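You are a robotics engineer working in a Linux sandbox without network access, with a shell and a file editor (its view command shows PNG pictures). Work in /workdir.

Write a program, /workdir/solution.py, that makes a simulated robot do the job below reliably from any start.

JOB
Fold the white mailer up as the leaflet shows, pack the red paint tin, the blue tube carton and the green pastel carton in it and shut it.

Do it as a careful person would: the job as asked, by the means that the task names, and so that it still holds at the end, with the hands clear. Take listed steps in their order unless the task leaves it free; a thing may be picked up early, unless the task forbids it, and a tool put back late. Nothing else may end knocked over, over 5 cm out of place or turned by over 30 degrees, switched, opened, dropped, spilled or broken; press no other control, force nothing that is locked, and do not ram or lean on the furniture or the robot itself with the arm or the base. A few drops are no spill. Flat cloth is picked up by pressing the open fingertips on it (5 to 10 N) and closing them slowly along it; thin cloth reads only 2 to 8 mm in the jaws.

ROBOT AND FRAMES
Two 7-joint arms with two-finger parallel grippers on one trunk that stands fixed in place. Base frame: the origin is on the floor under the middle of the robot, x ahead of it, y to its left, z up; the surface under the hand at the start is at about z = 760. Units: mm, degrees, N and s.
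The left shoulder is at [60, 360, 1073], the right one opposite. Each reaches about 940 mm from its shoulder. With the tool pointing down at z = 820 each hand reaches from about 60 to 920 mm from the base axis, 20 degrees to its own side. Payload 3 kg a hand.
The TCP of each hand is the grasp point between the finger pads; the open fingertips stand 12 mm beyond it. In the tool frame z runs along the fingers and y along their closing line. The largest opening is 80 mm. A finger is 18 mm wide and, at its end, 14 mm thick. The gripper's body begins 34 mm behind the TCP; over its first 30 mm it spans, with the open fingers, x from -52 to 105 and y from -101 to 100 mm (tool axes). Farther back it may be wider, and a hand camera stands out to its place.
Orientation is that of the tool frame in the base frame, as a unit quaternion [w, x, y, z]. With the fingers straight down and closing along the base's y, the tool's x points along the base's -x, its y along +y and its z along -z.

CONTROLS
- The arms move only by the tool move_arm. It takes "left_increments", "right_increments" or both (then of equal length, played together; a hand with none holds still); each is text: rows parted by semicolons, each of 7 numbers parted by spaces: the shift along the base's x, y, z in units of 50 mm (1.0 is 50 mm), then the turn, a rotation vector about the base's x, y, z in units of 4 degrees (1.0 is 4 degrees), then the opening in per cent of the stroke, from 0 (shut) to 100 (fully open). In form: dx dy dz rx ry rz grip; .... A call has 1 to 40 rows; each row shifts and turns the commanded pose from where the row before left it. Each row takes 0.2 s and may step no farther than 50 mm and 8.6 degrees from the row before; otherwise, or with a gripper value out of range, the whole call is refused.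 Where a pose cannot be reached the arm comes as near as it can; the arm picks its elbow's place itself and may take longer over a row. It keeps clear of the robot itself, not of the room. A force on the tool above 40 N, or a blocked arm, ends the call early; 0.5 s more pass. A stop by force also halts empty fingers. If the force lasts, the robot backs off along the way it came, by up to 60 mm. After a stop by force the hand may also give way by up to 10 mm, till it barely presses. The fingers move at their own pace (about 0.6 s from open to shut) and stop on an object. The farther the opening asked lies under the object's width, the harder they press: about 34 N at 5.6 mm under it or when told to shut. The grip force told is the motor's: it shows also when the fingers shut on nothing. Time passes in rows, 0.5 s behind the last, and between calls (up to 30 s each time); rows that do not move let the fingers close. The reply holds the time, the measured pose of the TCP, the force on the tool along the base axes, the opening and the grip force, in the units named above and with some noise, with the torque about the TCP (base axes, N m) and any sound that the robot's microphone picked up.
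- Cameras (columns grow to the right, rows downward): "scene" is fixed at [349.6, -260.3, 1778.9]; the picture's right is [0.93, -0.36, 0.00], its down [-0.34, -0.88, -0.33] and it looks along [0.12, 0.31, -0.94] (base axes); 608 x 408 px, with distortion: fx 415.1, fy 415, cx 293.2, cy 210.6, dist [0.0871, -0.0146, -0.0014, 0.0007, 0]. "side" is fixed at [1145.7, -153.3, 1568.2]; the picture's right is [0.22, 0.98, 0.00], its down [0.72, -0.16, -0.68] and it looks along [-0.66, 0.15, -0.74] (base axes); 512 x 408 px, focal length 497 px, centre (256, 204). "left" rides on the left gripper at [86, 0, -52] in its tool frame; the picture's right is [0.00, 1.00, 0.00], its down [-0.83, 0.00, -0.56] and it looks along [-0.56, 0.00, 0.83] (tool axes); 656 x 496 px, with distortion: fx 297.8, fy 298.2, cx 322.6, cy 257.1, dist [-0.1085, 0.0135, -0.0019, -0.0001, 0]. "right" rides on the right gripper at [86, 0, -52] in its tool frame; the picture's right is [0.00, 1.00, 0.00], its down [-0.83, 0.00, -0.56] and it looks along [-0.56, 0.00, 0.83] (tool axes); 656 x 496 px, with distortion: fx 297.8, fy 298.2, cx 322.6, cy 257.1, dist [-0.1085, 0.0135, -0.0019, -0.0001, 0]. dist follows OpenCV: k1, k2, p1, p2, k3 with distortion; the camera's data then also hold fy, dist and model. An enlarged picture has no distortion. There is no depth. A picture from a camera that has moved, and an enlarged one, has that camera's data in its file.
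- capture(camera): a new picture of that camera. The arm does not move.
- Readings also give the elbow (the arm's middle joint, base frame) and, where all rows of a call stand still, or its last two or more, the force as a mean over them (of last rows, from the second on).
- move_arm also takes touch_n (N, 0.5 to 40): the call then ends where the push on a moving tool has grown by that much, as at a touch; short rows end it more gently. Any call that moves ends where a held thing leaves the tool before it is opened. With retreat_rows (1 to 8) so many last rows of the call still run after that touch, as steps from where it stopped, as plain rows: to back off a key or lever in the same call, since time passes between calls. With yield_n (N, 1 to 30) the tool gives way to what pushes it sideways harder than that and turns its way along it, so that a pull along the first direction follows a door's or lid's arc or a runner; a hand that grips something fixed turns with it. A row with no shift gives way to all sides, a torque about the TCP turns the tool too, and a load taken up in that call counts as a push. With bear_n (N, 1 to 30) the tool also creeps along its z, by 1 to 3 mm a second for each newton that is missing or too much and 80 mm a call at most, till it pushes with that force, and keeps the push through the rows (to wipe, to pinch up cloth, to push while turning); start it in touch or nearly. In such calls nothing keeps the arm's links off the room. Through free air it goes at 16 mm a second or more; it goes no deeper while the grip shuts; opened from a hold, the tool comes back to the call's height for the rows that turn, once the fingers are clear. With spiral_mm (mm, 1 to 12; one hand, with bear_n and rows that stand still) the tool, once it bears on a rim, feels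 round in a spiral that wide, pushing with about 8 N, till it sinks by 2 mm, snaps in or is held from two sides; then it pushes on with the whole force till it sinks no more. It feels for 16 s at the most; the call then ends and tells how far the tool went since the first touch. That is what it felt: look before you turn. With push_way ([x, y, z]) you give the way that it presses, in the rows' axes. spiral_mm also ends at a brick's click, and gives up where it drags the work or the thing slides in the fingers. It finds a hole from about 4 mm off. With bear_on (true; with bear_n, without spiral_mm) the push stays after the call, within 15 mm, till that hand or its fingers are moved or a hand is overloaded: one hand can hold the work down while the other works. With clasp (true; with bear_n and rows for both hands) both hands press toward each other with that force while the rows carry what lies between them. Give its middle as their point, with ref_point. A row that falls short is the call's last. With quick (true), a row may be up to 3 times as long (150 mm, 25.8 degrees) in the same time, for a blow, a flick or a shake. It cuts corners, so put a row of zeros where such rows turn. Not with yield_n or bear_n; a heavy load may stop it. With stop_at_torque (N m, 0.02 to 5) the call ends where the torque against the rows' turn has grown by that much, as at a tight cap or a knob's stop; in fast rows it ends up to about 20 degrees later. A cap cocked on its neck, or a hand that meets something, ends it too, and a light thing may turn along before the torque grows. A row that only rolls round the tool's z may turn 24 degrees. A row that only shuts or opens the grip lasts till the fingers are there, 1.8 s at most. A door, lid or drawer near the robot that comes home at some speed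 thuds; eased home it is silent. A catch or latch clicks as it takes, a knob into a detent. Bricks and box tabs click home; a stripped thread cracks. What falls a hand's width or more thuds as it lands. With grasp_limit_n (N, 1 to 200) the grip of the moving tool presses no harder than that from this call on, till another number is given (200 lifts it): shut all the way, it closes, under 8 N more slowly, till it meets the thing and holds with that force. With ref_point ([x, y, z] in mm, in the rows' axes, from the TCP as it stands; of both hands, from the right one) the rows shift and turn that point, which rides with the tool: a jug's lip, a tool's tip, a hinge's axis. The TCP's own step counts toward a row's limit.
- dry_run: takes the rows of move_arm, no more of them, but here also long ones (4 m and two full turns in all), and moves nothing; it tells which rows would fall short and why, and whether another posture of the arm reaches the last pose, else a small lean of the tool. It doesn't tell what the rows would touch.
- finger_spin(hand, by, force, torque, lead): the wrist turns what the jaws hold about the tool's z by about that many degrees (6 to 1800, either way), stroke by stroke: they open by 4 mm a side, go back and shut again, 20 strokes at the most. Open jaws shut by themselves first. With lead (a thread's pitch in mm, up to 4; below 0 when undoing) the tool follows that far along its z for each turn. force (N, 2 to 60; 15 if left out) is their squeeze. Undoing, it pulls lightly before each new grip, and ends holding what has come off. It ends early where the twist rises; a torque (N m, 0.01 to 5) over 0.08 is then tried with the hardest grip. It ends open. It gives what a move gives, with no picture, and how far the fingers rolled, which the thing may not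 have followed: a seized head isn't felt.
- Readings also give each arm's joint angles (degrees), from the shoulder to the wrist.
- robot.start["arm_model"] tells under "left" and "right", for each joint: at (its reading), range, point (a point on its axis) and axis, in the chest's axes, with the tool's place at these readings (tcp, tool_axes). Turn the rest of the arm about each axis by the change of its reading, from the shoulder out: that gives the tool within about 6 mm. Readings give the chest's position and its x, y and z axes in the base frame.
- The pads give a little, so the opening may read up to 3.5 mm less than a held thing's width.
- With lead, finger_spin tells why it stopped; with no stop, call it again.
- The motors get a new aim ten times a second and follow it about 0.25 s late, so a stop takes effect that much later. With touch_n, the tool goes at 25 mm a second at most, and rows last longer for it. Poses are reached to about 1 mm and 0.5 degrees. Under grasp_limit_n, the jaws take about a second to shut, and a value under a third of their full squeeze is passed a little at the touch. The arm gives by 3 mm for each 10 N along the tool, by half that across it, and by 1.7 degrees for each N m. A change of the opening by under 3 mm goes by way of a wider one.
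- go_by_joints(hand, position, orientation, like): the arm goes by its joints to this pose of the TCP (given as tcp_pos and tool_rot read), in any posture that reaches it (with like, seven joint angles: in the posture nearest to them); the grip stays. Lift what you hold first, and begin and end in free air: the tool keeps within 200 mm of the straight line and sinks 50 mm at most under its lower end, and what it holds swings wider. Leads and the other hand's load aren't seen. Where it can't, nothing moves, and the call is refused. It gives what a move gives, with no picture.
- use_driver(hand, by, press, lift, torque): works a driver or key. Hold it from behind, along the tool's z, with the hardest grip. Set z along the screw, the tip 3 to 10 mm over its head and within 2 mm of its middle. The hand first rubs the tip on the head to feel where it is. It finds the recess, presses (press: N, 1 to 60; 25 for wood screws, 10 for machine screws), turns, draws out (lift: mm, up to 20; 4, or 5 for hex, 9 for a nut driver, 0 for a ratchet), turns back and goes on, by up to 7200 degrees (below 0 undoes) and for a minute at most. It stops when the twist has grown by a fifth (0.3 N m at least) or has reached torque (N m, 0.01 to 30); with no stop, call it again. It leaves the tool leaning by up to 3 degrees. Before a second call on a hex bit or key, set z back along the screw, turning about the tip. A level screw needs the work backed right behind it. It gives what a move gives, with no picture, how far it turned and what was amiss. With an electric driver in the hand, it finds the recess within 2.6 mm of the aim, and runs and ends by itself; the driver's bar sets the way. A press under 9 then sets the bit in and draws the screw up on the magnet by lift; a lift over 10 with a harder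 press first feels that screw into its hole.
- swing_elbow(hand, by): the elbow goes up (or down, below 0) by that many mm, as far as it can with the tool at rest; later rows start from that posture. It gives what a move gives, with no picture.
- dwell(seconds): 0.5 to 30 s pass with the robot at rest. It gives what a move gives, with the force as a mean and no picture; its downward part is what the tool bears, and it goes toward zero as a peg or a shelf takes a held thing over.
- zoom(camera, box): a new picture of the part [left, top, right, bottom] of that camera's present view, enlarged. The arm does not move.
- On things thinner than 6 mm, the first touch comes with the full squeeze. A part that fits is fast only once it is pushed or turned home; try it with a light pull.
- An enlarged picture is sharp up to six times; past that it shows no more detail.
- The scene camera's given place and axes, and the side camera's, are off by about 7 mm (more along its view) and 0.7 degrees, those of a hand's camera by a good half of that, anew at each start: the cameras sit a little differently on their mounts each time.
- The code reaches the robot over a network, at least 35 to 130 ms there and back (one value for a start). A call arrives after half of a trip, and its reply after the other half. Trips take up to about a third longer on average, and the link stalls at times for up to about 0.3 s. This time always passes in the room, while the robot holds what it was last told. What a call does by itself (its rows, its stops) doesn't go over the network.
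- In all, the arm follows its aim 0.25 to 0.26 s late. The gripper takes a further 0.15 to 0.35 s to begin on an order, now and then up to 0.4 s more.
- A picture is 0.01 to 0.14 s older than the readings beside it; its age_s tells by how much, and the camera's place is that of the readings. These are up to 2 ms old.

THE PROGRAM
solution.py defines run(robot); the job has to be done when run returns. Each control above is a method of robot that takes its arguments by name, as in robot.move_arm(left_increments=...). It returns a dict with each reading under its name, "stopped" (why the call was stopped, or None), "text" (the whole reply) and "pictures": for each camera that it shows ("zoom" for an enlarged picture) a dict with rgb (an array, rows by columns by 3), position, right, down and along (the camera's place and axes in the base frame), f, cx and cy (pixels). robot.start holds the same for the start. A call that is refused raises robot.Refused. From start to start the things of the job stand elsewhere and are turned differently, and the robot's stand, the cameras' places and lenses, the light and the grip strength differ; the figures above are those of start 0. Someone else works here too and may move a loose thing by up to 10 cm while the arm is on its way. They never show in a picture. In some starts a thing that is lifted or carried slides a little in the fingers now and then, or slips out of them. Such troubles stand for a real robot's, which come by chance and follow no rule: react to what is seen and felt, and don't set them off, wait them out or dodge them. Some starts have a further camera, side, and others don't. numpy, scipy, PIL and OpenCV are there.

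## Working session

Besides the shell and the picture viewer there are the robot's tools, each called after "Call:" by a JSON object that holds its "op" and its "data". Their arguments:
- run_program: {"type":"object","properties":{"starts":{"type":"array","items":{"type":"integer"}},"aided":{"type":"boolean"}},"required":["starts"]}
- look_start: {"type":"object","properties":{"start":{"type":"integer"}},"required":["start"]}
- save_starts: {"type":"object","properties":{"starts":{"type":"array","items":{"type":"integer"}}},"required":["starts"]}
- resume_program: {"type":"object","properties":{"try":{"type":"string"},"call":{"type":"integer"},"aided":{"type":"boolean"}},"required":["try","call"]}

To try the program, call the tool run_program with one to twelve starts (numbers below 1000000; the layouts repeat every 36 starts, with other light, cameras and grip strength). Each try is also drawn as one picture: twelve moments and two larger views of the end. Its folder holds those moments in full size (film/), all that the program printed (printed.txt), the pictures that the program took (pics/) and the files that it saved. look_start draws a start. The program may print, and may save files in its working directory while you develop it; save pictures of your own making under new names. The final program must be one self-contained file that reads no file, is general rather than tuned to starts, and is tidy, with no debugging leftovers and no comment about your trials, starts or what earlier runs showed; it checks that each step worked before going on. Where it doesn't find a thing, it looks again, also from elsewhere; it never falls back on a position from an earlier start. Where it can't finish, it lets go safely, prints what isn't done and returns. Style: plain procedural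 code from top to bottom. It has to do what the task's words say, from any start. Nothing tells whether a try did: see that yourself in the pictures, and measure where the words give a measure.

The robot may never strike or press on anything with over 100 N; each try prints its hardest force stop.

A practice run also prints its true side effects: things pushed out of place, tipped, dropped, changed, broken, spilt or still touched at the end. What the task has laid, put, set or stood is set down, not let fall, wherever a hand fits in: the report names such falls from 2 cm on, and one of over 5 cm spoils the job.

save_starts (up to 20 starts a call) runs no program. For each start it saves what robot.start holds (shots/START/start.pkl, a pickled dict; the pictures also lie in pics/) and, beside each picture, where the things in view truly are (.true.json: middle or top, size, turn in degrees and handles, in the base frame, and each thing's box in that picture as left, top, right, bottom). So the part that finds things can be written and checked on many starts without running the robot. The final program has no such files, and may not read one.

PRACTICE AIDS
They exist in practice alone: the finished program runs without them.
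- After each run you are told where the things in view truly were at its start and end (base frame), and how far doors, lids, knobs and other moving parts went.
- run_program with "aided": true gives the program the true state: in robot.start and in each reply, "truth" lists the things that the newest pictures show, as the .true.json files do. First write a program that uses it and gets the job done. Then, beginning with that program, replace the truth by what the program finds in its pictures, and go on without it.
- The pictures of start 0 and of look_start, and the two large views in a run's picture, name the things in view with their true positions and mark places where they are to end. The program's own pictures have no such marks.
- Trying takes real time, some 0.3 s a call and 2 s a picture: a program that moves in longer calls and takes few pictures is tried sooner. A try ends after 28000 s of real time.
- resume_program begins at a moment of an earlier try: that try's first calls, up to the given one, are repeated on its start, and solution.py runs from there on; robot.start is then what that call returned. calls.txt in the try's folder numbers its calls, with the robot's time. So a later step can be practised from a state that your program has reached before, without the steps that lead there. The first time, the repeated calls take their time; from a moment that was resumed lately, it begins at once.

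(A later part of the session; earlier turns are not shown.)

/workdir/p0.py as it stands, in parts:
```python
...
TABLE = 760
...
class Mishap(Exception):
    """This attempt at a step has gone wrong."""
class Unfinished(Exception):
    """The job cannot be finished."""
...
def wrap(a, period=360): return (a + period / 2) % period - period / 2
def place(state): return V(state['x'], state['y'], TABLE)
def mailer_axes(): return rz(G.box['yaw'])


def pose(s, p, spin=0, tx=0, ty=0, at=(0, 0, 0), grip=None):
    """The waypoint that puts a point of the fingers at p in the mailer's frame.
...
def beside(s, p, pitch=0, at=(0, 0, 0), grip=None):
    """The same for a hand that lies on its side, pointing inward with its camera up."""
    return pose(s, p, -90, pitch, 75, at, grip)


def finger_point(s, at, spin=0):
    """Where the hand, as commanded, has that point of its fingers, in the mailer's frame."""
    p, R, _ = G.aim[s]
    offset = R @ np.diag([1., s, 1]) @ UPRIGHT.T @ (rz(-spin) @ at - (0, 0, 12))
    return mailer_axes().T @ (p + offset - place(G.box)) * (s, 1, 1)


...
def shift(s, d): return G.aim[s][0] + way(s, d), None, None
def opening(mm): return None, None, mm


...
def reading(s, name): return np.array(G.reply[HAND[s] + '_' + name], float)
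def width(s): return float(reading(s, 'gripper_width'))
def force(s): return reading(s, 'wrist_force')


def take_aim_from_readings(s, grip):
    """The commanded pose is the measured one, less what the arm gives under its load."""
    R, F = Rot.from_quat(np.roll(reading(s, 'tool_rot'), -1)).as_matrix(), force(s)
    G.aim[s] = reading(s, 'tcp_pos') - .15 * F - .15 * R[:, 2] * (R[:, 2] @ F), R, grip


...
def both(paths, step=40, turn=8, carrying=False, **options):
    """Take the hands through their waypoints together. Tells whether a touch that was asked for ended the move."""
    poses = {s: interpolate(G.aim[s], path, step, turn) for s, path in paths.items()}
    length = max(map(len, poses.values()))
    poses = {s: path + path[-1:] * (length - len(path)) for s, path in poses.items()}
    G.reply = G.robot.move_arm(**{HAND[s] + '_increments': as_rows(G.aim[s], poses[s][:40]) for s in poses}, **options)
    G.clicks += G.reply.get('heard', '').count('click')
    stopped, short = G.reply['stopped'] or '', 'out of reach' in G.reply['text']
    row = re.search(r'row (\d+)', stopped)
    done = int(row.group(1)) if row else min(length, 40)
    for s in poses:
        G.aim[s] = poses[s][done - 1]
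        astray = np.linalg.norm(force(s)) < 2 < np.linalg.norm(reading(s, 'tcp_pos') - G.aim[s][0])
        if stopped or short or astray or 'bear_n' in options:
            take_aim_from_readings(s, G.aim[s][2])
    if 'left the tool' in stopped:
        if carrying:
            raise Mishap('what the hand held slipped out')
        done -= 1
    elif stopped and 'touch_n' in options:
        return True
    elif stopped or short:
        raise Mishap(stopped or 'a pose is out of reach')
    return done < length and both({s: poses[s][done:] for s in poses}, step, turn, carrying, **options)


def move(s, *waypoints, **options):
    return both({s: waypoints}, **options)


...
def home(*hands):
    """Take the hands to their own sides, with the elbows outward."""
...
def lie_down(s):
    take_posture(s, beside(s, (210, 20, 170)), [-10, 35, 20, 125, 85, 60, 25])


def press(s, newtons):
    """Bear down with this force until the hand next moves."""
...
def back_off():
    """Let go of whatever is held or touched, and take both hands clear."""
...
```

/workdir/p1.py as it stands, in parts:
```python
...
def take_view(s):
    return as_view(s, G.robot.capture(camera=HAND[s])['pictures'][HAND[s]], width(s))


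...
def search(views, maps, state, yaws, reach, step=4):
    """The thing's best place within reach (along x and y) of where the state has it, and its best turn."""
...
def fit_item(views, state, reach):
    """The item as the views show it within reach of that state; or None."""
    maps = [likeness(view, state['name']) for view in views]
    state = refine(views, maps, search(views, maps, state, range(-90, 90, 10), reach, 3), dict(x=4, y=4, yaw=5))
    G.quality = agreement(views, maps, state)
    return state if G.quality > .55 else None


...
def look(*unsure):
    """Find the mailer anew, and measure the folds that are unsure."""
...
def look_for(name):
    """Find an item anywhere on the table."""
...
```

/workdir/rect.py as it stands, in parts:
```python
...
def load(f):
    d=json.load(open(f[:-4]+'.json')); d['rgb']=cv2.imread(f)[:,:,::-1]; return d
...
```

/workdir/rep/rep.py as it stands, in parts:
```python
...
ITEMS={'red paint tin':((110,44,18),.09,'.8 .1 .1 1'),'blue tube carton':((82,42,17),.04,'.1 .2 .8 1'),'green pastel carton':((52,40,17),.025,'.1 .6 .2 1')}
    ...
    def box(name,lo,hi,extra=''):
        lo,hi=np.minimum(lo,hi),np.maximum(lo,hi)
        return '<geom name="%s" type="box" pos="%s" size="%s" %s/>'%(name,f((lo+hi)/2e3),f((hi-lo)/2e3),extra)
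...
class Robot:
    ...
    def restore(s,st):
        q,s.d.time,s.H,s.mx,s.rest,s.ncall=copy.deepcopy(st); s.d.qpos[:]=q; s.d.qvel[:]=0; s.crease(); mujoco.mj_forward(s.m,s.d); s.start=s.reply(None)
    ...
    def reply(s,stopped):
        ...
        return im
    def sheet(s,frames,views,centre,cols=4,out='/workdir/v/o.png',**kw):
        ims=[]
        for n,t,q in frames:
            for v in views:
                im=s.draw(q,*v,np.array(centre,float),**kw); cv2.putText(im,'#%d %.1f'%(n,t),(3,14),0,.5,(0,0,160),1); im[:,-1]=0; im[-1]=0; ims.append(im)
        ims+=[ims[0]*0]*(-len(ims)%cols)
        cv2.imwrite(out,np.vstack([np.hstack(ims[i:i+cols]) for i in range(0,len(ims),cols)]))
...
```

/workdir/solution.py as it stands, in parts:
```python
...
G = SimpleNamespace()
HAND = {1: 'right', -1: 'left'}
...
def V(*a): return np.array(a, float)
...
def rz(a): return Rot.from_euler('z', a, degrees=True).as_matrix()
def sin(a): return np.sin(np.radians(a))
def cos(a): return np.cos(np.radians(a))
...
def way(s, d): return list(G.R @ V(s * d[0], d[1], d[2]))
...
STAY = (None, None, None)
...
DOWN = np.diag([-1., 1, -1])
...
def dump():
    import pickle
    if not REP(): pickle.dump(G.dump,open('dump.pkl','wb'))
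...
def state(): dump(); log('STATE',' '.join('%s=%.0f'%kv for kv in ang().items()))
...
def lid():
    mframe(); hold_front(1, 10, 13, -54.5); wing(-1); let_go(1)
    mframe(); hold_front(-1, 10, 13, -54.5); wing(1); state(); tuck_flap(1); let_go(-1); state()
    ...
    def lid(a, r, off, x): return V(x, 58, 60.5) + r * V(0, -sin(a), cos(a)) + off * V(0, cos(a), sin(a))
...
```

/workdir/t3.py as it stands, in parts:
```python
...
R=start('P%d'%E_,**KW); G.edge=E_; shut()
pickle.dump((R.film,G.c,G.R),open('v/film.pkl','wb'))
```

```bash
cd /workdir; cat > p2.py <<'E'
# ---------------------------------------------------------------- handling the items

def above(item, tips, grip=None):
    return place(item) + (0, 0, 12 + tips), rz(item['yaw']) @ DOWN, grip


def finger_room(name, other):
    """How far the other item is from where the open fingers go down beside this one."""
    item, half = G.items[name], ITEMS[name][1] / 2
    fingers = V(*product((-9, 0, 9), (-half - 23, -half - 8, half + 8, half + 23), (0,))) @ rz(item['yaw']).T + place(item)
    local = (fingers - place(G.items[other])) @ rz(G.items[other]['yaw'])
    return (np.abs(local) - V(*ITEMS[other]) / 2)[:, :2].max(1).min()


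def sight(s, name, tips, spin):
    """Go over the item and look at it from there. Tells whether it lies where the hand has gone."""
    item = G.items[name]
    item['yaw'] = wrap(item['yaw'] - s * spin, 180) + s * spin
    move(s, above(item, tips, 80), STAY)
    found = fit_item([take_view(s)], item, (130, 130))
    if found:
        found['yaw'] = wrap(found['yaw'] - item['yaw'], 180) + item['yaw']
        G.items[name] = found
    return found and np.linalg.norm(place(found) - place(item))


def pick(s, name, tips, spin):
    """Grip the item across its middle and lift it a little."""
    for _ in range(6):
        off = sight(s, name, 150, spin)
        if off is None:
            look_for(name)
        elif off < 25:
            off = sight(s, name, 60, spin)
            if off is None or off > 6:
                move(s, shift(s, (0, 0, 90)))
                continue
            item, wide = G.items[name], ITEMS[name][1]
            move(s, above(item, 28, wide + 16))
            if not move(s, above(item, tips), step=5, touch_n=4):
                move(s, opening(0), STAY, STAY)
                if wide - 5 < width(s) < wide + 2:
                    return move(s, above(item, 30), step=15, carrying=True)
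            move(s, opening(wide + 24), STAY, shift(s, (0, 0, 120)))
    raise Unfinished('the %s cannot be picked up' % name)


def check_held(s, name):
    if width(s) < ITEMS[name][1] - 6:
        raise Mishap('the %s slipped out' % name)


def out_of_the_way(item):
    length, wide, _ = ITEMS[item['name']]
    reach = (length * abs(sin(item['yaw'])) + wide * abs(cos(item['yaw']))) / 2
    gap = place(item) - place(G.box) - mailer_axes() @ V(0, 55, 0)
    return abs(item['y']) > 365 + reach and abs(gap[1]) > 240 + reach and np.linalg.norm(gap) > 250 + reach


def park(name):
    """Set the item down toward the table's end, clear of the folding."""
    item = G.items[name]
    s = -1 if item['y'] > (place(G.box) + mailer_axes() @ V(0, 55, 0))[1] else 1
    spots = [dict(item, x=G.edge + x, y=-s * y, yaw=0) for x in range(75, 240, 30) for y in range(400, 620, 20)]
    spots = [spot for spot in spots if out_of_the_way(spot)
             and all(np.linalg.norm(place(spot) - place(G.items[other])) > 115 for other in ITEMS if other != name)]
    spot = min(spots, key=lambda spot: np.linalg.norm(place(spot) - place(item)) + abs(spot['y']))
    pick(s, name, 5, 20)
    move(s, above(spot, 30), step=25, carrying=True)
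    check_held(s, name)
    move(s, above(spot, 5.5), step=5, touch_n=4, carrying=True)
    move(s, opening(width(s) + 16), STAY, STAY, above(spot, 130))
    G.items[name] = spot


def clear_room():
    """Move aside the items that lie where the mailer is folded, or too near each other to be gripped."""
    for _ in range(9):
        room = {name: {other: finger_room(name, other) for other in ITEMS if other != name} for name in ITEMS}
        names = [name for name in ITEMS if not out_of_the_way(G.items[name]) or any(room[other].get(name, 99) < 3 for other in ITEMS)]
        if not names:
            return home(1, -1)
        name = max(names, key=lambda name: (min(3, *room[name].values()), abs(G.items[name]['y'])))
        try:
            park(name)
        except Mishap as trouble:
            print('Moving the %s aside: %s' % (name, trouble))
            back_off()
            look_for(name)
    raise Unfinished('there is no room to fold the mailer')


def in_box(s, name):
    """Whether the hand sees the item lying in the mailer."""
    expected = dict(G.items[name], x=G.box['x'], y=G.box['y'], level=G.level)
    move(s, pose(s, (0, -20, 170), 20, grip=80), STAY)
    found = fit_item([take_view(s)], expected, (60, 60))
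    return found and (np.abs(mailer_axes().T @ (place(found) - place(G.box))) < (66, 42, 1)).all()


def pack(name):
    """Lay the item lengthwise on what is in the mailer. The hand leans to the front to pass the lid."""
    s = -1 if G.items[name]['y'] > G.box['y'] else 1
    low = max(26.5, G.level + 13)
    def at(x, y, z): return pose(s, (x, y, z), 90, 12)
    pick(s, name, 7, 75)
    move(s, at(220, -60, 40), at(160, -60, 86), at(0, -60, 86), at(0, -4, 85), at(0, 7, low + 16), step=30, carrying=True)
    check_held(s, name)
    move(s, at(0, 8.5, low), step=4, touch_n=4, carrying=True)
    move(s, opening(width(s) + 6), STAY, STAY, at(0, 4, low + 24), at(0, -8, 90), at(0, -40, 130), step=30)


E
cat > p3.py <<'E'
# ---------------------------------------------------------------- bringing the blank into place

# Pairs of spots on the flat blank at which the two hands can press.
PRESS_SPOTS = [((-180, 0), (180, 0)), ((-180, -25), (100, 175)), ((-110, -82), (100, 175)), ((-55, -85), (40, 245)),
               ((-30, -85), (-30, 245)), ((180, -25), (-100, 175)), ((110, -82), (-100, 175)), ((55, -85), (-40, 245))]


def slide(goal, turn):
    """Press on the flat blank with both hands, side by side, and carry its middle to the goal while turning it."""
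    middle, axes = V(0, 55, 0), mailer_axes()
    start, halfway = place(G.box) + axes @ middle, rz(turn / 2) @ axes
    def abreast(pair):
        line = halfway @ (V(*pair[0], 0) - (*pair[1], 0))
        return abs(line[1]) / np.linalg.norm(line)
    pair = [V(*spot, 0) - middle for spot in max(PRESS_SPOTS, key=abreast)]
    spots = dict(zip((1, -1), sorted(pair, key=lambda spot: (halfway @ spot)[1])))
    def at(s, k, z): return start + (goal - start) * k + rz(turn * k) @ axes @ spots[s] + V(0, 0, 12 + z), DOWN, 0
    both({s: [at(s, 0, 110)] for s in HAND})
    both({s: [at(s, 0, 9)] for s in HAND})
    push = dict(bear_n=6, push_way=[0, 0, -1])
    both({s: [STAY] * 7 for s in HAND}, **push)
    n = 2 + int((np.linalg.norm(goal - start) + 3.3 * abs(turn)) / 4)
    for part in np.array_split(np.arange(1, n + 1), 1 + n // 39):
        both({s: [at(s, k / n, G.aim[s][0][2] - TABLE - 12) for k in part] for s in HAND}, **push)
    both({s: [shift(s, (0, 0, 110))] for s in HAND})
    x, y, _ = goal - rz(turn) @ axes @ middle
    G.box.update(x=x, y=y, yaw=G.box['yaw'] + turn)


def slide_toward_edge():
    turn = wrap(-90 - G.box['yaw'])
    slides = max(1, np.ceil(abs(turn) / 62))
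    slide(V(G.edge + (137 if slides == 1 else 185), 0, TABLE), turn / slides)


def at_edge():
    """Whether the blank lies square, with its front wall jutting out over the table's edge."""
    return abs(wrap(G.box['yaw'] + 90)) < 4 and abs(G.box['x'] - G.edge - 82) < 8 and abs(G.box['y']) < 60


def check_pinch(s, what):
    if not 1.3 < width(s) < 5:
        raise Mishap('the fingers have missed the ' + what)


def carry(x, y, yaw):
    """Pinch the front wall and slide the mailer to this place."""
    def at(z, grip): return pose(-1, (40, -59, z), 90, tx=6, grip=grip)
    move(-1, at(100, 40), at(36, 40), at(36, 0), STAY)
    check_pinch(-1, 'front wall')
    start = V(G.box['x'], G.box['y'], yaw + wrap(G.box['yaw'] - yaw))
    change, path = V(x, y, yaw) - start, []
    for k in np.linspace(0, 1, 3 + int((np.linalg.norm(change[:2]) + 4 * abs(change[2])) / 18)):
        G.box.update(zip(('x', 'y', 'yaw'), start + k * change))
        path.append(at(37, 0))
    move(-1, *path, at(36, 0), at(36, 30), STAY, at(100, 30))


def lies_at(x, y, yaw):
    return np.hypot(G.box['x'] - x, G.box['y'] - y) < 20 and abs(wrap(G.box['yaw'] - yaw)) < 6


# ---------------------------------------------------------------- folding
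# Card springs back by some two fifths, so each fold is taken well past square and held there for a while.

def front_wall():
    """Push against the jutting edge of the front wall, so that it rises with the finger, and fold it over."""
    def at(y, z, lean, up=0): return pose(-1, (58, y, z), 180, tx=lean, at=(0, 9, up), grip=0)
    both({1: [pose(1, (110, 25, 130), 110, grip=80), pose(1, (88, 25, 60), 180), pose(1, (88, 25, 8), 180)],
          -1: [pose(-1, (130, -100, 140), 110, grip=0), at(-122, 70, 12), at(-122, 1, 12, 13)]})
    press(1, 22)
    if G.box['front'] < 20:
        push = dict(bear_n=7, push_way=list(way(-1, (0, 1, 0))))
        move(-1, *[STAY] * 7, **push)
        move(-1, *[shift(-1, (0, 58.5 * (1 - cos(a)), 58.5 * sin(a))) for a in np.linspace(0, 40, 12)[1:]], step=4, **push)
    else:
        move(-1, at(-104, 16, 12, 13), at(-94, 30, 14), step=9)
    arc = [at(-83, 42, 15), at(-69, 44, 18), at(-53, 43, 18), at(-39, 36, 18), at(-27, 30, 18), at(-21, 25, 18)]
    move(-1, *arc, *[STAY] * 18, step=9)
    move(-1, at(-33, 38, 18), at(-55, 47, 18), at(-80, 40, 18), at(-95, 45, 18), at(-95, 90, 10), step=20)
    move(1, shift(1, (0, 0, 90)))
    G.box['front'] = 78


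def meet_edge(s, d):
    """Lower the fingers to the table and move them along d till they push against the card's edge."""
    move(s, shift(s, (0, 0, -16)), step=4, touch_n=2)
    push = dict(bear_n=4, push_way=list(way(s, d)))
    for k in range(5):
        before = reading(s, 'tcp_pos')
        move(s, *[shift(s, (0, 0, .3 * (k == 0)))] * 5, **push)
        if -force(s) @ way(s, d) > 2.2 and (reading(s, 'tcp_pos') - before) @ way(s, d) < 1.5:
            return push
    raise Mishap("the finger has missed the card's edge")


def back_wall():
    """Lift the far edge with one finger, get the other finger under it, and fold the back wall over by the lid."""
    def at(p, spin, lean, roll, finger, up=0): return pose(1, p, spin, -lean, roll, rz(spin) @ (29.5 * finger, -9, up), 30)
    move(-1, pose(-1, (190, -8, 110), 90, ty=15, at=(9, 0, 0), grip=46), pose(-1, (177, -8, 8), 90, ty=15, at=(9, 0, 0)))
    press(-1, 20)
    move(1, at((-42, 278, 90), 5, 0, 0, -1), at((-42, 278, 8), 5, 0, 0, -1))
    push = meet_edge(1, (0, -1, 0))
    p = finger_point(1, rz(5) @ (-29.5, -9, 0))
    move(1, at(p + (0, -1, 23), 5, 0, 20, -1), at(p + (0, -1.5, 25), 0, 18, 20, -1), at(p + (0, -1.5, 27), -2, 18, 20, -1), turn=3, **push)
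    x, y, _ = finger_point(1, rz(-2) @ (29.5, -9, 18))
    rim = [at((x, 54 + (y - 54) * cos(a), 1.5 + (y - 54) * sin(a)), spin, lean, roll, 1, up) for a, spin, lean, roll, up in (
        (9, -2, 22, 14, 17), (13, -2, 25, 6, 16), (20, 0, 27, 0, 15), (28, 2, 28, 0, 15), (36, 2, 28, 0, 15), (45, 2, 25, 0, 15),
        (52, 2, 20, 0, 15))]
    move(1, *rim, step=10, turn=4)
    arc = [pose(1, (x, 54 + r * cos(a), 1.5 + r * sin(a)), spin, lean, min(18, a - 55), (14.5, -9, 0), 0) for a, r, lean, spin in (
        (57, 204, -18, 0), (62, 202, -15, 0), (70, 201, -8, 0), (80, 200, 0, 0), (90, 200, 0, 5), (100, 198, -3, 10),
        (110, 195, -8, 15), (120, 190, -14, 20), (130, 182, -20, 20), (140, 165, -25, 20), (146, 130, -28, 20), (150, 85, -28, 20))]
    move(1, *arc, *[STAY] * 45, step=18)
    move(1, *arc[-2:1:-1], pose(1, (x, 160, 200), ty=15), pose(1, (120, 160, 240)), pose(1, (240, 120, 220)), step=30)
    home(1)
    move(-1, shift(-1, (10, 0, 100)))
    G.box.update(back=80, lid=7)


def hold_front(s, x, lean, y):
    """Pinch the front wall, set it upright and hold the mailer down by it."""
    def at(z, grip, out=0, y=y): return pose(s, (x + out * sin(lean), y, z), 90, tx=-54 - y, ty=lean, grip=grip)
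    move(s, at(140, 30, 105, -70), at(85, 30, 50), at(38, 30), at(38, 0), STAY, at(38, 0, y=-54.5))
    check_pinch(s, 'front wall')
    press(s, 12)
    G.box['front'] = 89


def let_go(s):
    p, R, _ = G.aim[s]
    move(s, opening(30), STAY, (p - 35 * R[:, 2], None, None), (p - 70 * R[:, 2] + way(s, (0, -60, 0)), None, None),
         pose(s, (200, -110, 150), 90, grip=30))


def back_ear(s):
    """Reach behind the ear from under the wing, and sweep it in."""
    def at(a, r, spin, lean, out, grip, off=1.5):
        p = V(85, 57 + max(0, a - 110) * .2, 34) + r * V(cos(a), -sin(a), 0) + off * V(sin(a), cos(a), 0)
        return pose(s, p, spin, lean * cos(spin), lean * sin(spin) + out, rz(spin) @ V(grip / 2, 9, 0), grip)
    p, R, _ = at(0, 34, 90, 25, 0, 80, 30)
    move(s, *[(p + way(s, d), R, 80) for d in ((70, 0, 70), (30, 0, 5), (0, 0, 0))])
    arc = [at(0, 34, 90, 25, 0, 80), at(20, 34, 75, 25, 0, 80), at(40, 33, 55, 25, 0, 66), at(60, 32, 35, 22, 0, 52),
           at(80, 31, 12, 16, 9, 40), at(100, 30, 0, 14, 16, 36), at(120, 30, 0, 14, 17, 36), at(140, 31, 0, 15, 17, 36),
           at(162, 32, 0, 16, 17, 36)]
    move(s, *arc, *[STAY] * 20, step=8, turn=7)
    move(s, *arc[-2:4:-1], at(75, 33, 0, 14, 14, 50), step=14)
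    move(s, shift(s, (10, -12, 60)), step=25)
    G.box['back ear', s] = 90


def front_ear(s):
    def at(a, r=38, off=1.5):
        p = V(85, -57, 24) + r * V(cos(a), sin(a), 0) + off * V(sin(a), -cos(a), 0)
        return pose(s, p, ty=12, at=(-14.5, 9 if a <= 90 else -9, 0), grip=0)
    p, R, _ = at(0, 32, 16)
    move(s, (p + V(0, 0, 70), R, 0), (p, R, 0))
    arc = [at(0, 32), at(20, 36), at(40), at(60, 42), at(85, 44), at(100, 28), at(120, 34), at(140), at(154)]
    move(s, *arc, *[STAY] * 20, step=8)
    move(s, *arc[-2:4:-1], at(70, 30), step=14)
    move(s, shift(s, (22, -10, 80)), step=25)
    G.box['front ear', s] = 90


def ears(s):
    hold_front(-s, 57, 28, -59)
    back_ear(s)
    front_ear(s)
    home(s)
    let_go(-s)


def stand_back_wall(s):
    """Push the sagging back wall upright again, so that its ears lie low enough for the side wall to roll over them."""
    def at(y, z, x=25): return pose(s, (x, y, z), ty=15, at=(0, -9, 0), grip=0)
    move(s, at(135, 205, 200), at(135, 196), at(80, 203), at(33, 202), *[STAY] * 8, at(110, 203), at(110, 203, 200), step=25)
    G.box['back'] = 86


def astride(s, grip, z, x=90.5):
    """The jaws astride a side wall, with the outer one at x."""
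    return pose(s, (x - grip / 2, -8, z), grip=grip)


def raise_side(s):
    """Lift the side's edge as for the back wall, stand the outer wall up, and roll the inner wall over it."""
    def at(p, spin, lean, roll, finger, up=0): return pose(s, p, 90 + spin, roll, lean, rz(spin) @ (-9, 29.5 * finger, up), 30)
    def rim(a, lean, roll, up): return at((88 + (x - 88) * cos(a), y, 1.5 + (x - 88) * sin(a)), -2, lean, roll, -1, up)
    def up(a, r, roll, lean): return pose(s, (89.7 + r * cos(a), y, 1.5 + r * sin(a)), 90, roll, lean, (-9, -14.5, 0), 0)
    def over(a, spin, grip, y=-10, roll=0):
        p = V(88.2 - 46 * sin(a), y, 60.6 + 46 * cos(a)) + 1.5 * V(cos(a), 0, sin(a))
        return pose(s, p, spin, roll, 10, (-(grip / 2 + 14.5) * cos(spin) - 9 * sin(spin), 0, 0), grip)
    move(s, at((220, 29, 80), 5, 0, 0, 1), at((220, 29, 8), 5, 0, 0, 1))
    push = meet_edge(s, (-1, 0, 0))
    p = finger_point(s, rz(5) @ (-9, 29.5, 0), 90)
    move(s, at(p + (-1, 0, 20), 5, 0, 18, 1), at(p + (-2, 0, 23), 0, 16, 18, 1), at(p + (-2.5, 0, 25), -2, 16, 18, 1), turn=3, **push)
    x, y, _ = finger_point(s, rz(-2) @ (-9, -29.5, 17), 90)
    move(s, rim(13, 22, 14, 17), rim(16, 27, 9, 16), rim(21, 34, 4, 16), rim(29, 40, 0, 17), rim(40, 40, 0, 18), step=8, turn=4)
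    move(s, up(48, 106, 5, 36), up(58, 106, 10, 27), up(68, 107, 18, 19), up(80, 107, 18, 14),
         over(0, 90, 0, y + 14, 18), over(25, 90, 0, y + 14, 18), over(35, 45, 0, -14, 10), over(40, 0, 0), step=10)
    move(s, over(45, 0, 48), over(65, 0, 48), astride(s, 48, 70), astride(s, 48, 50), astride(s, 48, 38), step=8)


def lock_side(s):
    """Squeeze the side wall together, then push it down with a light grip till its two tabs click into their slots."""
    G.clicks = 0
    move(s, astride(s, 36, 30), STAY, step=6)
    for push in (18, 22, 26):
        move(s, astride(s, 24, 27), STAY, astride(s, 16, 27), STAY, astride(s, 0, 27, 85.2), STAY, STAY, step=6, grasp_limit_n=200)
        if not 7 < width(s) < 12:
            break
        move(s, *[STAY] * 14, bear_n=push, push_way=[0, 0, -1], grasp_limit_n=10)
        if G.clicks:
            move(s, opening(14), STAY)
            move(s, *[STAY] * 8, bear_n=16, push_way=[0, 0, -1])
            break
    move(s, opening(30), STAY, shift(s, (0, 0, 70)), shift(s, (60, -50, 100)), grasp_limit_n=200)
    return G.clicks > 0


def side_wall(s):
    hold_front(-s, 50, 28, -55)
    if G.box['back'] < 83:
        stand_back_wall(s)
    raise_side(s)
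    G.locked[s] = lock_side(s)
    G.box.update({('outer', s): 90, ('top', s): 88, ('inner', s): 92})
    home(s)
    let_go(-s)


def wing(s):
    """Take the lid's wing between the open jaws and fold it onto the lid."""
    def at(x, y, z, grip=38): return pose(s, (x, y + grip / 2, z), 90, ty=68, at=(-9, 0, 0), grip=grip)
    hold_front(-s, 10, 13, -54.5)
    arc = [at(110, 82, 105), at(110, 68, 105), at(109, 54, 105), at(103, 41, 106), at(92, 31, 108), at(78, 25, 111),
           at(62, 23, 114), at(47, 24, 116, 34), at(44, 32, 116, 24), at(44, 36, 116, 20)]
    move(s, pose(s, (220, 100, 150), 90, ty=35, grip=38), at(150, 85, 115), arc[0])
    move(s, *arc[1:], *[STAY] * 25, step=7)
    move(s, *arc[-2:4:-1], at(110, 25, 115), at(160, 25, 130), pose(s, (220, 25, 160), 90, ty=30), step=20)
    G.box['wing', s] = 89
    home(s)
    let_go(-s)


def tuck_flap():
    """Pinch the flap and fold it, while bending the lid far back, so that it stays clear of the packing."""
    def at(back, fold, grip=0, r=30):
        p = V(25, 54, 60.5) + 104.5 * V(0, sin(back), cos(back)) + r * V(0, sin(back - fold), cos(back - fold))
        return pose(1, p + V(max(0, r - 30) * .4, 0, 0), 90, fold - back, 20, grip=grip)
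    hold_front(-1, 10, 13, -54.5)
    move(1, pose(1, (170, 50, 270), 90, ty=20, grip=40), at(-2, 0, 40, 75), at(-2, 0, 40), at(-2, 0), STAY)
    check_pinch(1, 'tuck flap')
    arc = [at(10, 12), at(22, 28), at(35, 45), at(48, 62), at(62, 77), at(76, 90), at(90, 100), at(104, 108)]
    move(1, *arc, *[STAY] * 15, at(90, 96), at(74, 80), at(57, 62), step=12, turn=5)
    move(1, at(57, 62, 30), STAY, at(57, 62, 30, 90), pose(1, (170, 60, 220), 90, ty=20))
    G.box.update(back=90, lid=-55, flap=58)
    home(1)
    let_go(-1)


def shut():
    """Push the lid over, steer its flap in behind the front wall between the open jaws, and press it home."""
    def on_lid(a, r, off, x): return V(x, 58, 60.5) + r * V(0, -sin(a), cos(a)) + off * V(0, cos(a), sin(a))
    def behind(a, r, off, pitch=0, x=60): return beside(1, on_lid(a, r, off, x), pitch, grip=0)
    def at(a, r, pitch=0): return beside(1, on_lid(a, r, 1.5, 57), pitch, (9, 24, 0), 48)
    def fold(a, flap, depth):
        """One jaw on the lid at angle a, the other that deep down the flap, which it holds at that angle."""
        slant = np.degrees(np.arcsin(depth * sin(flap) / 46.5))
        return at(a, 104.5 + depth * cos(flap) - 46.5 * cos(slant), a - 90 + slant)
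    lie_down(-1)
    move(-1, *[beside(-1, (x, -8, z), at=(9, 0, 0), grip=50) for x, z in ((130, 90), (85.5, 70))])
    press(-1, 18)
    lie_down(1)
    move(1, behind(-60, 88, 40, x=130), behind(-60, 88, 40))
    move(1, behind(-50, 86, 22), behind(-30, 84, 21), behind(0, 84, 17), behind(20, 84, 18), behind(34, 84, 18, -20),
         behind(46, 72, 10.5, -44, 55), step=12)
    move(1, opening(48), STAY, at(46, 88, -40), fold(46, 45, 41), step=8)
    for stage in ((46, 60, 42), (46, 74, 40), (46, 86, 37), (46, 100, 35), (48, 110, 34), (56, 110, 32), (64, 106, 28), (72, 100, 21)):
        move(1, fold(*stage), STAY, step=6, turn=4)
    move(1, at(73, 60), at(77, 82), at(88, 86), step=6, turn=4)
    move(1, *[STAY] * 20, bear_n=10, push_way=[0, 0, -1])
    for s in HAND:
        move(s, shift(s, (0, 0, 12)), shift(s, (10, 0, 40)), beside(s, (210, 20, 170)), step=15)
    G.box.update(lid=90, flap=90)


# ---------------------------------------------------------------- the job

def achieve(what, step, done, unsure=(), tries=3):
    """Do the step and look at what came of it, until it is done."""
    for _ in range(tries):
        if done():
            return
        try:
            step()
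            home(1, -1)
        except Mishap as trouble:
            print('Trying to %s: %s' % (what, trouble))
            back_off()
        look(*unsure)
    if not done():
        raise Unfinished('could not ' + what)


def bring_to(x, y, yaw):
    achieve('slide the mailer into place', lambda: carry(x, y, yaw), lambda: lies_at(x, y, yaw))


def fold_up():
    achieve('bring the blank to the edge', slide_toward_edge, at_edge, tries=7)
    achieve('fold the front wall', front_wall, lambda: G.box['front'] > 60, ['front'])
    bring_to(G.edge + 82, -30, -100 - (G.edge - 320) / 4)    # turned so that the far edge is within reach
    achieve('fold the back wall', back_wall, lambda: G.box['back'] > 55, ['back'])
    bring_to(min(590, G.edge + 220), 0, -90)
    for s in (1, -1):
        achieve('fold the ears in', lambda: ears(s), lambda: min(G.box['front ear', s], G.box['back ear', s]) > 60)
    for s in (-1, 1):
        achieve('roll the side wall in', lambda: side_wall(s), lambda: G.locked[s] and G.box['outer', s] > 75, [('outer', s)])
    for s in (-1, 1):
        achieve("fold the lid's wing", lambda: wing(s), lambda: G.box['wing', s] > 70, [('wing', s)])
    achieve('fold the tuck flap', tuck_flap, lambda: G.box['lid'] < -35 and G.box['flap'] > 30, ['lid', 'flap'])


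def pack_all():
    G.level = 3
    for name, (_, _, high) in ITEMS.items():
        for _ in range(4):
            try:
                pack(name)
            except Mishap as trouble:
                print('Packing the %s: %s' % (name, trouble))
                back_off()
            if in_box(1 if G.aim[1][0][1] + G.aim[-1][0][1] > 0 else -1, name):
                break
            look_for(name)
        else:
            raise Unfinished('could not pack the ' + name)
        G.level += high
        home(1, -1)
        look()


def run(robot):
    G.robot, G.reply, G.aim, G.clicks = robot, robot.start, {}, 0
    G.white, G.locked = {s: V(.06, .02) for s in HAND}, {s: False for s in HAND}
    for s in HAND:
        take_aim_from_readings(s, min(80, width(s)))
    stages = [('find the things', survey), ('make room', clear_room), ('fold the mailer up', fold_up), ('pack it', pack_all),
              ('shut it', lambda: achieve('shut the lid', shut, lambda: G.box['lid'] > 82, ['lid']))]
    for k, (_, stage) in enumerate(stages):
        try:
            stage()
        except (Unfinished, Mishap, robot.Refused) as trouble:
            back_off()
            return print('Stopped: %s. Not done: %s.' % (trouble, ', '.join(name for name, _ in stages[k:])))
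    print('The mailer is folded, packed and shut.')
E
sed -n 77,94p rep/rep.py; sed -n 153,204p rep/rep.py
```

```text
class Robot:
    Refused=Refused
    def __init__(s,c=(560,0),yaw=-90,items=((560,380,0),(560,-330,0),(560,-420,0)),**kw):
        s.m=m=build(**kw); s.d=d=mujoco.MjData(m)
        s.J=[n for n in P if n!='floor']; s.jid=np.array([m.joint(n).id for n in s.J]); s.qa=m.jnt_qposadr[s.jid]
        s.ln=np.array([P[n][3] for n in s.J],float); s.mx=np.zeros(len(s.J)); s.rest=np.zeros(len(s.J))
        def put(b,p,q):
            a=m.jnt_qposadr[m.body(b).jntadr[0]]; d.qpos[a:a+7]=[*(np.array(p)/1e3),*q]
        yq=lambda a:[np.cos(np.radians(a)/2),0,0,np.sin(np.radians(a)/2)]
        put('floor',(*c,761.5+2*kw.get('mat',0)),yq(yaw))
        for n,it in zip(ITEMS,items): put(n,(it[0],it[1],760+ITEMS[n][0][2]/2),yq(it[2]))
        s.H={}; s.path={h:[] for h in HN}; s.A={h:Arm(h) for h in HN}
        for i,(h,p) in enumerate((('left',(537,256,1081)),('right',(551,-193,1064)))):
            put(h,p,(0,0,1,0)); b=m.body(h)
            for k in 'PN': d.qpos[m.joint(h+k).qposadr]=.04
            s.H[h]=dict(b=b.id,qa=m.jnt_qposadr[b.jntadr[0]],va=b.dofadr[0],p=np.array(p)/1e3,q=np.array([0,0,1.,0]),ap=np.array(p)/1e3,aq=np.array([0,0,1.,0]),g=100.,ag=100.,F=np.zeros(3),T=np.zeros(3),bear=None,i=i,lim=34.)
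        s.gn=[m.geom(i).name for i in range(m.ngeom)]
        s.film=[]; s.touch={}; s.ncall=0; s.crease(); mujoco.mj_forward(m,d); s.start=s.reply(None)
    def go_by_joints(s,hand,position,orientation,like):
        s.ncall+=1; H=s.H[hand]; H['bear']=None; p0=H['p'].copy(); q0=H['q'].copy(); e=np.zeros(3); mujoco.mju_subQuat(e,np.array(orientation,float),q0)
        for t in np.linspace(0,1,100):
            H['p']=p0+(np.array(position)/1e3-p0)*t; q=q0.copy(); mujoco.mju_quatIntegrate(q,e,t); H['q']=q; s.tick(); s.note()
        for k in range(20): s.tick()
        H['j']=np.array(like,float); s.wait(.1); return s.reply(None)
    def dwell(s,seconds): s.ncall+=1; s.wait(seconds); return s.reply(None)
    def move_arm(s,left_increments=None,right_increments=None,touch_n=None,bear_n=None,push_way=None,bear_on=False,grasp_limit_n=None,quick=False):
        s.ncall+=1
        rows={h:np.array([[float(x) for x in r.split()] for r in t.split(';')]) for h,t in zip(HN,(left_increments,right_increments)) if t}
        n=len(next(iter(rows.values()))); stopped=None
        for h,r in rows.items():
            if n>40 or len(r)!=n or np.linalg.norm(r[:,:3],axis=1).max()>1.001 or np.linalg.norm(r[:,3:6],axis=1).max()>(6 if np.abs(r[:,3:5]).max()<1e-3 else 2.151): raise Refused('rows')
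            H=s.H[h]; H['bear']=(bear_n,None if push_way is None else np.array(push_way)/np.linalg.norm(push_way)) if bear_n else None
            if grasp_limit_n: H['lim']=min(34,grasp_limit_n)
        F0={h:s.H[h]['F'].copy() for h in rows}
        for i in range(n):
            k=10
            if touch_n: k=max(10,int(max(np.linalg.norm(r[i,:3]) for r in rows.values())*100))
            if all(np.abs(r[i,:6]).max()==0 for r in rows.values()): k=max(k,int(max(abs(r[i,6]-s.H[h]['ag']) for h,r in rows.items())/3.3)+(10 if any(r[i,6]!=s.H[h]['g'] for h,r in rows.items()) else 0))
            for j in range(k):
                for h,r in rows.items():
                    H=s.H[h]; H['p']=H['p']+r[i,:3]*.05/k; H['g']=r[i,6]
                    q=np.zeros(4); rv=np.radians(r[i,3:6]*4/k); a=np.linalg.norm(rv)
                    if a>0: mujoco.mju_axisAngle2Quat(q,rv/a,a); o=np.zeros(4); mujoco.mju_mulQuat(o,q,H['q']); H['q']=o
                s.tick()
                if j%3==0: s.note()
                for h in rows:
                    if np.linalg.norm(s.H[h]['F'])>40: stopped='force'
                    elif touch_n and np.linalg.norm(s.H[h]['F']-F0[h])>touch_n: stopped='touch'
                if stopped: break
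            s.frame()
            if stopped:
                for h in rows:
                    H=s.H[h]; a=H['qa']; H['p']=s.d.qpos[a:a+3].copy(); H['q']=s.d.qpos[a+3:a+7].copy(); H['bear']=None
                break
        s.wait(.5)
        if not bear_on:
            for h in rows: s.H[h]['bear']=None
        return s.reply(stopped)
    def reply(s,stopped):
        m,d=s.m,s.d; r=dict(stopped=stopped,text='',t=d.time,pictures={}); T=[]
        for h,H in s.H.items():
            a=H['qa']; r[h+'_tcp_pos']=list(d.qpos[a:a+3]*1e3); r[h+'_tool_rot']=list(d.qpos[a+3:a+7]); r[h+'_wrist_force']=list(H['F']); r[h+'_torque']=list(H['T']); r[h+'_joint angles']=list(H.get('j',s.A[h].at))
            r[h+'_gripper_width']=float(sum(d.qpos[m.joint(h+k).qposadr[0]] for k in 'PN')*1e3); r[h+'_finger_force']=float(abs(d.actuator_force[2*H['i']]))
        for b,n in [('floor','white mailer')]+[(n,n) for n in ITEMS]:
            R=d.body(b).xmat.reshape(3,3); T.append(dict(name=n,centre=list(d.body(b).xpos*1e3),yaw=np.degrees(np.arctan2(R[1,0],R[0,0])),tilt=np.degrees(np.arccos(min(1,R[2,2])))))
        for n,q in zip(s.J,np.degrees(d.qpos[s.qa])): T.append(dict(name='white mailer '+n,now=q))
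        r['truth']=T
        if s.__dict__.get('heard'): r['heard']=s.heard; s.heard=None
        return r
    # ---- drawing
```

```bash
cd /workdir; python3 - <<'E'
s=open('p0.py').read()
s=s.replace("""    elif stopped or short:
        raise Mishap(stopped or 'a pose is out of reach')""","""    elif stopped:
        raise Mishap(stopped)""")
open('p0.py','w').write(s)
E
cat > dev.py <<'E'
# ---- dev wrapper: records calls, logs vision against the truth, may override
import sys,pickle,time
np.set_printoptions(precision=1, suppress=True, linewidth=160)
D=SimpleNamespace(n=0,dump=[],true={},when={},looks=[],caps=0,extra=False,override=True,rep=False,verbose=False,stop=None,last={})
NAMES={'front wall':'front','back wall':'back','lid':'lid','tuck flap':'flap'}
for _w,_s in (('left',-1),('right',1)):
    for _a,_b in (('front ear','front ear'),('back ear','back ear'),('lid wing','wing'),('outer wall','outer'),('wall top','top'),('inner wall','inner')): NAMES[_w+' '+_a]=(_b,_s)
SHORT={v:(''.join(w[0] for w in k.split()) if ' ' in k else k) for k,v in NAMES.items()}
def log(*a):
    if D.rep: print(*a)
    else:
        with open('log.txt','a') as f: print(*a,file=f)
def fm(v,d=0): return '('+' '.join('%.*f'%(d,x) for x in v)+')'
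def note(r):
    for t in r.get('truth',[]): D.true[t['name']]=t; D.when[t['name']]=D.n
def true_box(since=0):
    b={}; m=D.true.get('white mailer')
    if m and D.when['white mailer']>=since: b=dict(x=m['centre'][0],y=m['centre'][1],yaw=m['yaw'])
    for k,v in NAMES.items():
        if D.when.get('white mailer '+k,-1)>=since: b[v]=D.true['white mailer '+k]['now']
    return b
def true_item(name,level=0):
    t=D.true.get(name); return t and dict(name=name,x=t['centre'][0],y=t['centre'][1],yaw=t['yaw'],level=level)
def caller():
    f=sys._getframe(2); o=[]
    while f and len(o)<2:
        if f.f_code.co_name not in('both','move','call','<lambda>','take_view','view_from','take_posture','achieve','look','<listcomp>'): o.append(f.f_code.co_name)
        f=f.f_back
    return o[0]
def save(): 
    if not D.rep: pickle.dump(D.dump,open('dump.pkl','wb')); pickle.dump(D.looks,open('looks.pkl','wb'))
class Proxy:
    def __init__(s,robot): s.r=robot; s.start=robot.start; s.Refused=robot.Refused; D.rep=type(robot).__module__=='rep'; note(robot.start)
    def __getattr__(s,name):
        def call(**kw):
            r=getattr(s.r,name)(**kw); D.n+=1; note(r); D.caps+=name=='capture'; tag=caller()
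            hands=[h for h in HAND if HAND[h]+'_increments' in kw or kw.get('hand')==HAND[h]]; has=getattr(G,'box',None)
            D.dump.append(dict({k:v for k,v in r.items() if k!='pictures'},n=D.n,tag=tag,c=place(G.box) if has else V(0,0,760),R=mailer_axes() if has else np.eye(3),cmd=dict(G.aim),hands=hands,kw={k:v for k,v in kw.items() if 'incr' not in k}))
            e=[l[-150:] for l in r['text'].split('\n') if 'reach' in l.lower()]
            if r['stopped'] and ('touch_n' not in kw or tag!='meet_edge'): e.append('STOP '+r['stopped'][:90])
            if D.rep: e+=['%s:%.0f'%kv for kv in s.r.touch.items() if kv[1]>.3 and (not ('pad' in kv[0] and (kv[1]<12 or '>fw' in kv[0])) or ':' in kv[0].split('>')[1])]; s.r.touch={}
            if D.verbose and has:
                A=true_box(D.n); ch={SHORT[k]:a for k,a in A.items() if k in SHORT and abs(a-D.last.get(SHORT[k],0))>1.9}; D.last.update(ch)
                for h in hands:
                    R=Rot.from_quat(np.roll(r[HAND[h]+'_tool_rot'],-1)).as_matrix()
                    e.insert(0,'%s%s F%s w%.1f'%(HAND[h][0],fm(mailer_axes().T@(r[HAND[h]+'_tcp_pos']+12*R[:,2]-place(G.box))*(h,1,1),1),fm(mailer_axes().T@r[HAND[h]+'_wrist_force']*(h,1,1),1),r[HAND[h]+'_gripper_width']))
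                e.insert(0,' '.join('%s=%.0f'%kv for kv in ch.items())+' |')
            if e: log('#%d %s'%(D.n,tag),*e,r.get('heard',''))
            return r
        return call
_fit_mailer,_fit_item,_look,_run=fit_mailer,fit_item,look,run
def record(kind,views,state,args,res,tb):
    D.looks.append(dict(kind=kind,n=D.n,caps=[v.cap for v in views],gaps=[v.gap for v in views],state=dict(state),args=args,res=res and dict(res),truth=tb,mount=dict(G.mount),edge=G.edge,white=dict(G.white)))
_take_view=take_view
def take_view(s):
    if D.rep: return None
    v=_take_view(s); v.cap=D.caps-1; v.gap=width(s); v.n=D.n; return v
def fit_mailer(views,state,reach,turn,unsure=()):
    if D.rep: b={**state,**{k:v for k,v in true_box().items() if k in('x','y','yaw','front','back','lid','flap',*unsure)}}; b['x']+=D.err[0]; b['y']+=D.err[1]; b['yaw']+=D.err[2]; log('STATE',' '.join('%s=%.0f'%(SHORT[k],a) for k,a in true_box().items() if k in SHORT and abs(a)>1)); return b
    t=time.time(); res=_fit_mailer(views,state,reach,turn,unsure); tb=true_box(views[0].n-1); t=time.time()-t; more=[]
    if D.extra and len(views)==2:
        middle=place(G.box)+mailer_axes()@V(0,0 if G.box['back'] else 55,0)
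        for ahead,spin in D.extra: more+=view_from(min(middle[0]+ahead,640),middle[1],150,spin)
        tb=true_box(views[0].n-1)
    record('mailer',views+more,state,(reach,turn,unsure),res,tb)
    o='L%d t%.0f q%.2f'%(D.n,G.reply['t'],G.quality)
    if res and 'x' in tb: e=V(res['x']-tb['x'],res['y']-tb['y'],wrap(res['yaw']-tb['yaw'])); o+=' e'+fm(e,1)
    elif res: o+=fm([res['x'],res['y'],res['yaw']])
    keys=[k for k in SHORT if (k in unsure or k in tb and abs(tb[k]-(res or state)[k])>7) or not tb and k in('back','lid','flap') and state['back']]
    log(o,' '.join('%s=%s/%s'%(SHORT[k],'%.0f'%(res or state)[k],'%.0f'%tb[k] if k in tb else '?') for k in keys))
    if D.override and 'x' in tb:
        if not res or np.abs(e).max()>3.5: log('OVERRIDE pose'); res={**state,**tb}
        for k in unsure:
            if abs(res[k]-tb.get(k,state[k]))>12: log('OVERRIDE',k); res[k]=tb.get(k,state[k])
    save(); return res
def fit_item(views,state,reach):
    if D.rep: return true_item(state['name'],state['level'])
    res=_fit_item(views,state,reach); t=true_item(state['name'],state['level']); fresh=t and D.when[state['name']]>=views[0].n-1
    record('item',views,state,(reach,),res,t if fresh else None)
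    e=V(res['x']-t['x'],res['y']-t['y'],wrap(res['yaw']-t['yaw'],180)) if res and fresh else None
    if not res or e is not None and np.abs(e).max()>2.9 or G.quality<.65: log('I%d %s q%.2f'%(D.n,state['name'][:3],G.quality),'none' if e is None else fm(e,1))
    if D.override and fresh and (not res or np.abs(e).max()>6): log('OVERRIDE item'); return t
    return res
def run(robot):
    global print
    if not D.__dict__.get('err'): D.err=(0,0,0)
    if type(robot).__module__!='rep':
        import builtins
        def print(*a,**k): builtins.print(*a,**k); k or log('SAY',*[str(x)[:160] for x in a])
    try: (D.__dict__.get('main') or _run)(Proxy(robot))
    finally: save()
E
cat > mk.sh <<'E'
#!/bin/bash
cat p0.py p1.py p2.py p3.py dev.py "$@" > solution.py
E
cat > rr.py <<'E'
"""stages on the replica"""
import sys,pickle,os; sys.path.insert(0,'/workdir/rep')
import rep
for _f in ['p0.py','p1.py','p2.py','p3.py','dev.py']: exec(compile(open('/workdir/'+_f).read(),_f,'exec'))
D.err=(0,0,0)
def calibrate(views): return True
def table_edge(views): return D.edge
def view_from(x, y, apart, spin, height=340):
    both({s: [(V(x, y - s * apart, TABLE + height), rz(s * spin) @ DOWN, 80), STAY, STAY] for s in HAND}); return []
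def start(name=None,edge=370,**kw):
    R=rep.Robot(edge=edge,mat=1,**kw); D.edge=edge; D.R=R; D.n=0
    if name: sn,g=pickle.load(open('/workdir/rep/%s.pkl'%name,'rb')); R.restore(sn); R.ncall=0; R.start=R.reply(None); G.__dict__.update(g); G.robot=Proxy(R); G.reply=R.start
    return R
def snap(name): pickle.dump((D.R.snap(),{k:v for k,v in G.__dict__.items() if k not in('robot','reply')}),open('/workdir/rep/%s.pkl'%name,'wb'))
def keep(): pickle.dump((D.R.film,place(G.box),mailer_axes()),open('v/film.pkl','wb'))
E
cat > chk.py <<'E'
exec(open('rr.py').read())
a=[float(x) for x in sys.argv[1:]]
_achieve=achieve
def achieve(what,*r,**k):
    D.k=D.__dict__.get('k',0)+1; log('==',D.k,what); snap('A%d_%d'%(a[0],D.k)); _achieve(what,*r,**k)
R=start(edge=a[0],c=a[1:3],yaw=a[3],items=((560,300,30),(560,-330,0),(560,-520,0))); run(R); keep()
E
cat > wr <<'E'
#!/bin/bash
python3 - "$1" <<'F'
import sys,re
seen={}
for l in open(sys.argv[1]):
    if l[0]!='#':
        if not l.startswith('STATE') or len(sys.argv)>2: print(l.rstrip()[:170])
        else: last=l
        continue
    w=l.split()
    if 'STOP' in l: print(' '.join(w[:6]))
    for x in w:
        m=re.match(r'([wlr]:\w*>[\w:-]+):(\d+)$',x)
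        if m:
            k,v=m[1],int(m[2])
            if 'near' in k and v<28 or 'j6' in k and v<12 or re.search('pad|fin|palm',k) and v<30: continue
            seen[w[1]+' '+k]=max(v,seen.get(w[1]+' '+k,0))
print(last.rstrip()); print('; '.join('%s:%d'%kv for kv in seen.items()))
F
E
time python3 chk.py 370 513 66 -82 > v/chk.log; ./wr v/chk.log
```

```text
== 1 bring the blank to the edge
== 2 fold the front wall
== 3 slide the mailer into place
== 4 fold the back wall
== 5 slide the mailer into place
== 6 fold the ears in
== 7 fold the ears in
== 8 roll the side wall in
== 9 roll the side wall in
== 10 fold the lid's wing
== 11 fold the lid's wing
== 12 fold the tuck flap
== 13 shut the lid
Stopped: could not shut the lid. Not done: shut it.
STATE fw=83 bw=91 lid=51 tf=67 lfe=90 lbe=90 llw=92 low=90 lwt=90 liw=90 rfe=90 rbe=90 rlw=91 row=90 rwt=90 riw=90
pick r:padfP>btc:34; pick r:padfN>btc:34; park r:padfP>btc:34; park r:padfN>btc:34; pick l:padfP>rpt:34; pick l:padfN>rpt:34; park l:padfP>rpt:34; park l:padfN>rpt:34; back_ear r:block>rlw:16; back_ear l:body>llw:1; front_ear w:near>w6-hb:28; back_ear l:block>llw:16; front_ear w:near>hb-w6:28; raise_side l:body>tf:3; raise_side w:near>hb-blk:28; raise_side w:near>hb-w6:37; lock_side w:near>hb-w6:34; lock_side l:padfP>low:37; lock_side l:padfN>liw:34; lock_side l:body>lwt:17; raise_side r:body>tf:2; raise_side w:near>blk-hb:28; raise_side w:near>w6-hb:37; lock_side w:near>w6-hb:33; lock_side r:padfN>row:37; lock_side r:padfP>riw:34; lock_side r:body>rwt:17; wing l:lim>j2:12; wing r:body>tf:2; wing r:body>lid:3; wing r:lim>j2:12; wing l:body>tf:2; wing l:body>lid:3; tuck_flap r:padfP>tf:52; tuck_flap r:padfN>tf:57; tuck_flap r:body>tf:52; pack l:padfP>rpt:34; pack l:padfN>rpt:34; pack l:body>fw:7; pack r:padfP>btc:34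; pack r:padfN>btc:34; pick r:padfP>gpc:34; pick r:padfN>gpc:34; pack r:padfP>gpc:34; pack r:padfN>gpc:34
real	1m49.882s
user	1m49.838s
sys	0m0.108s
```

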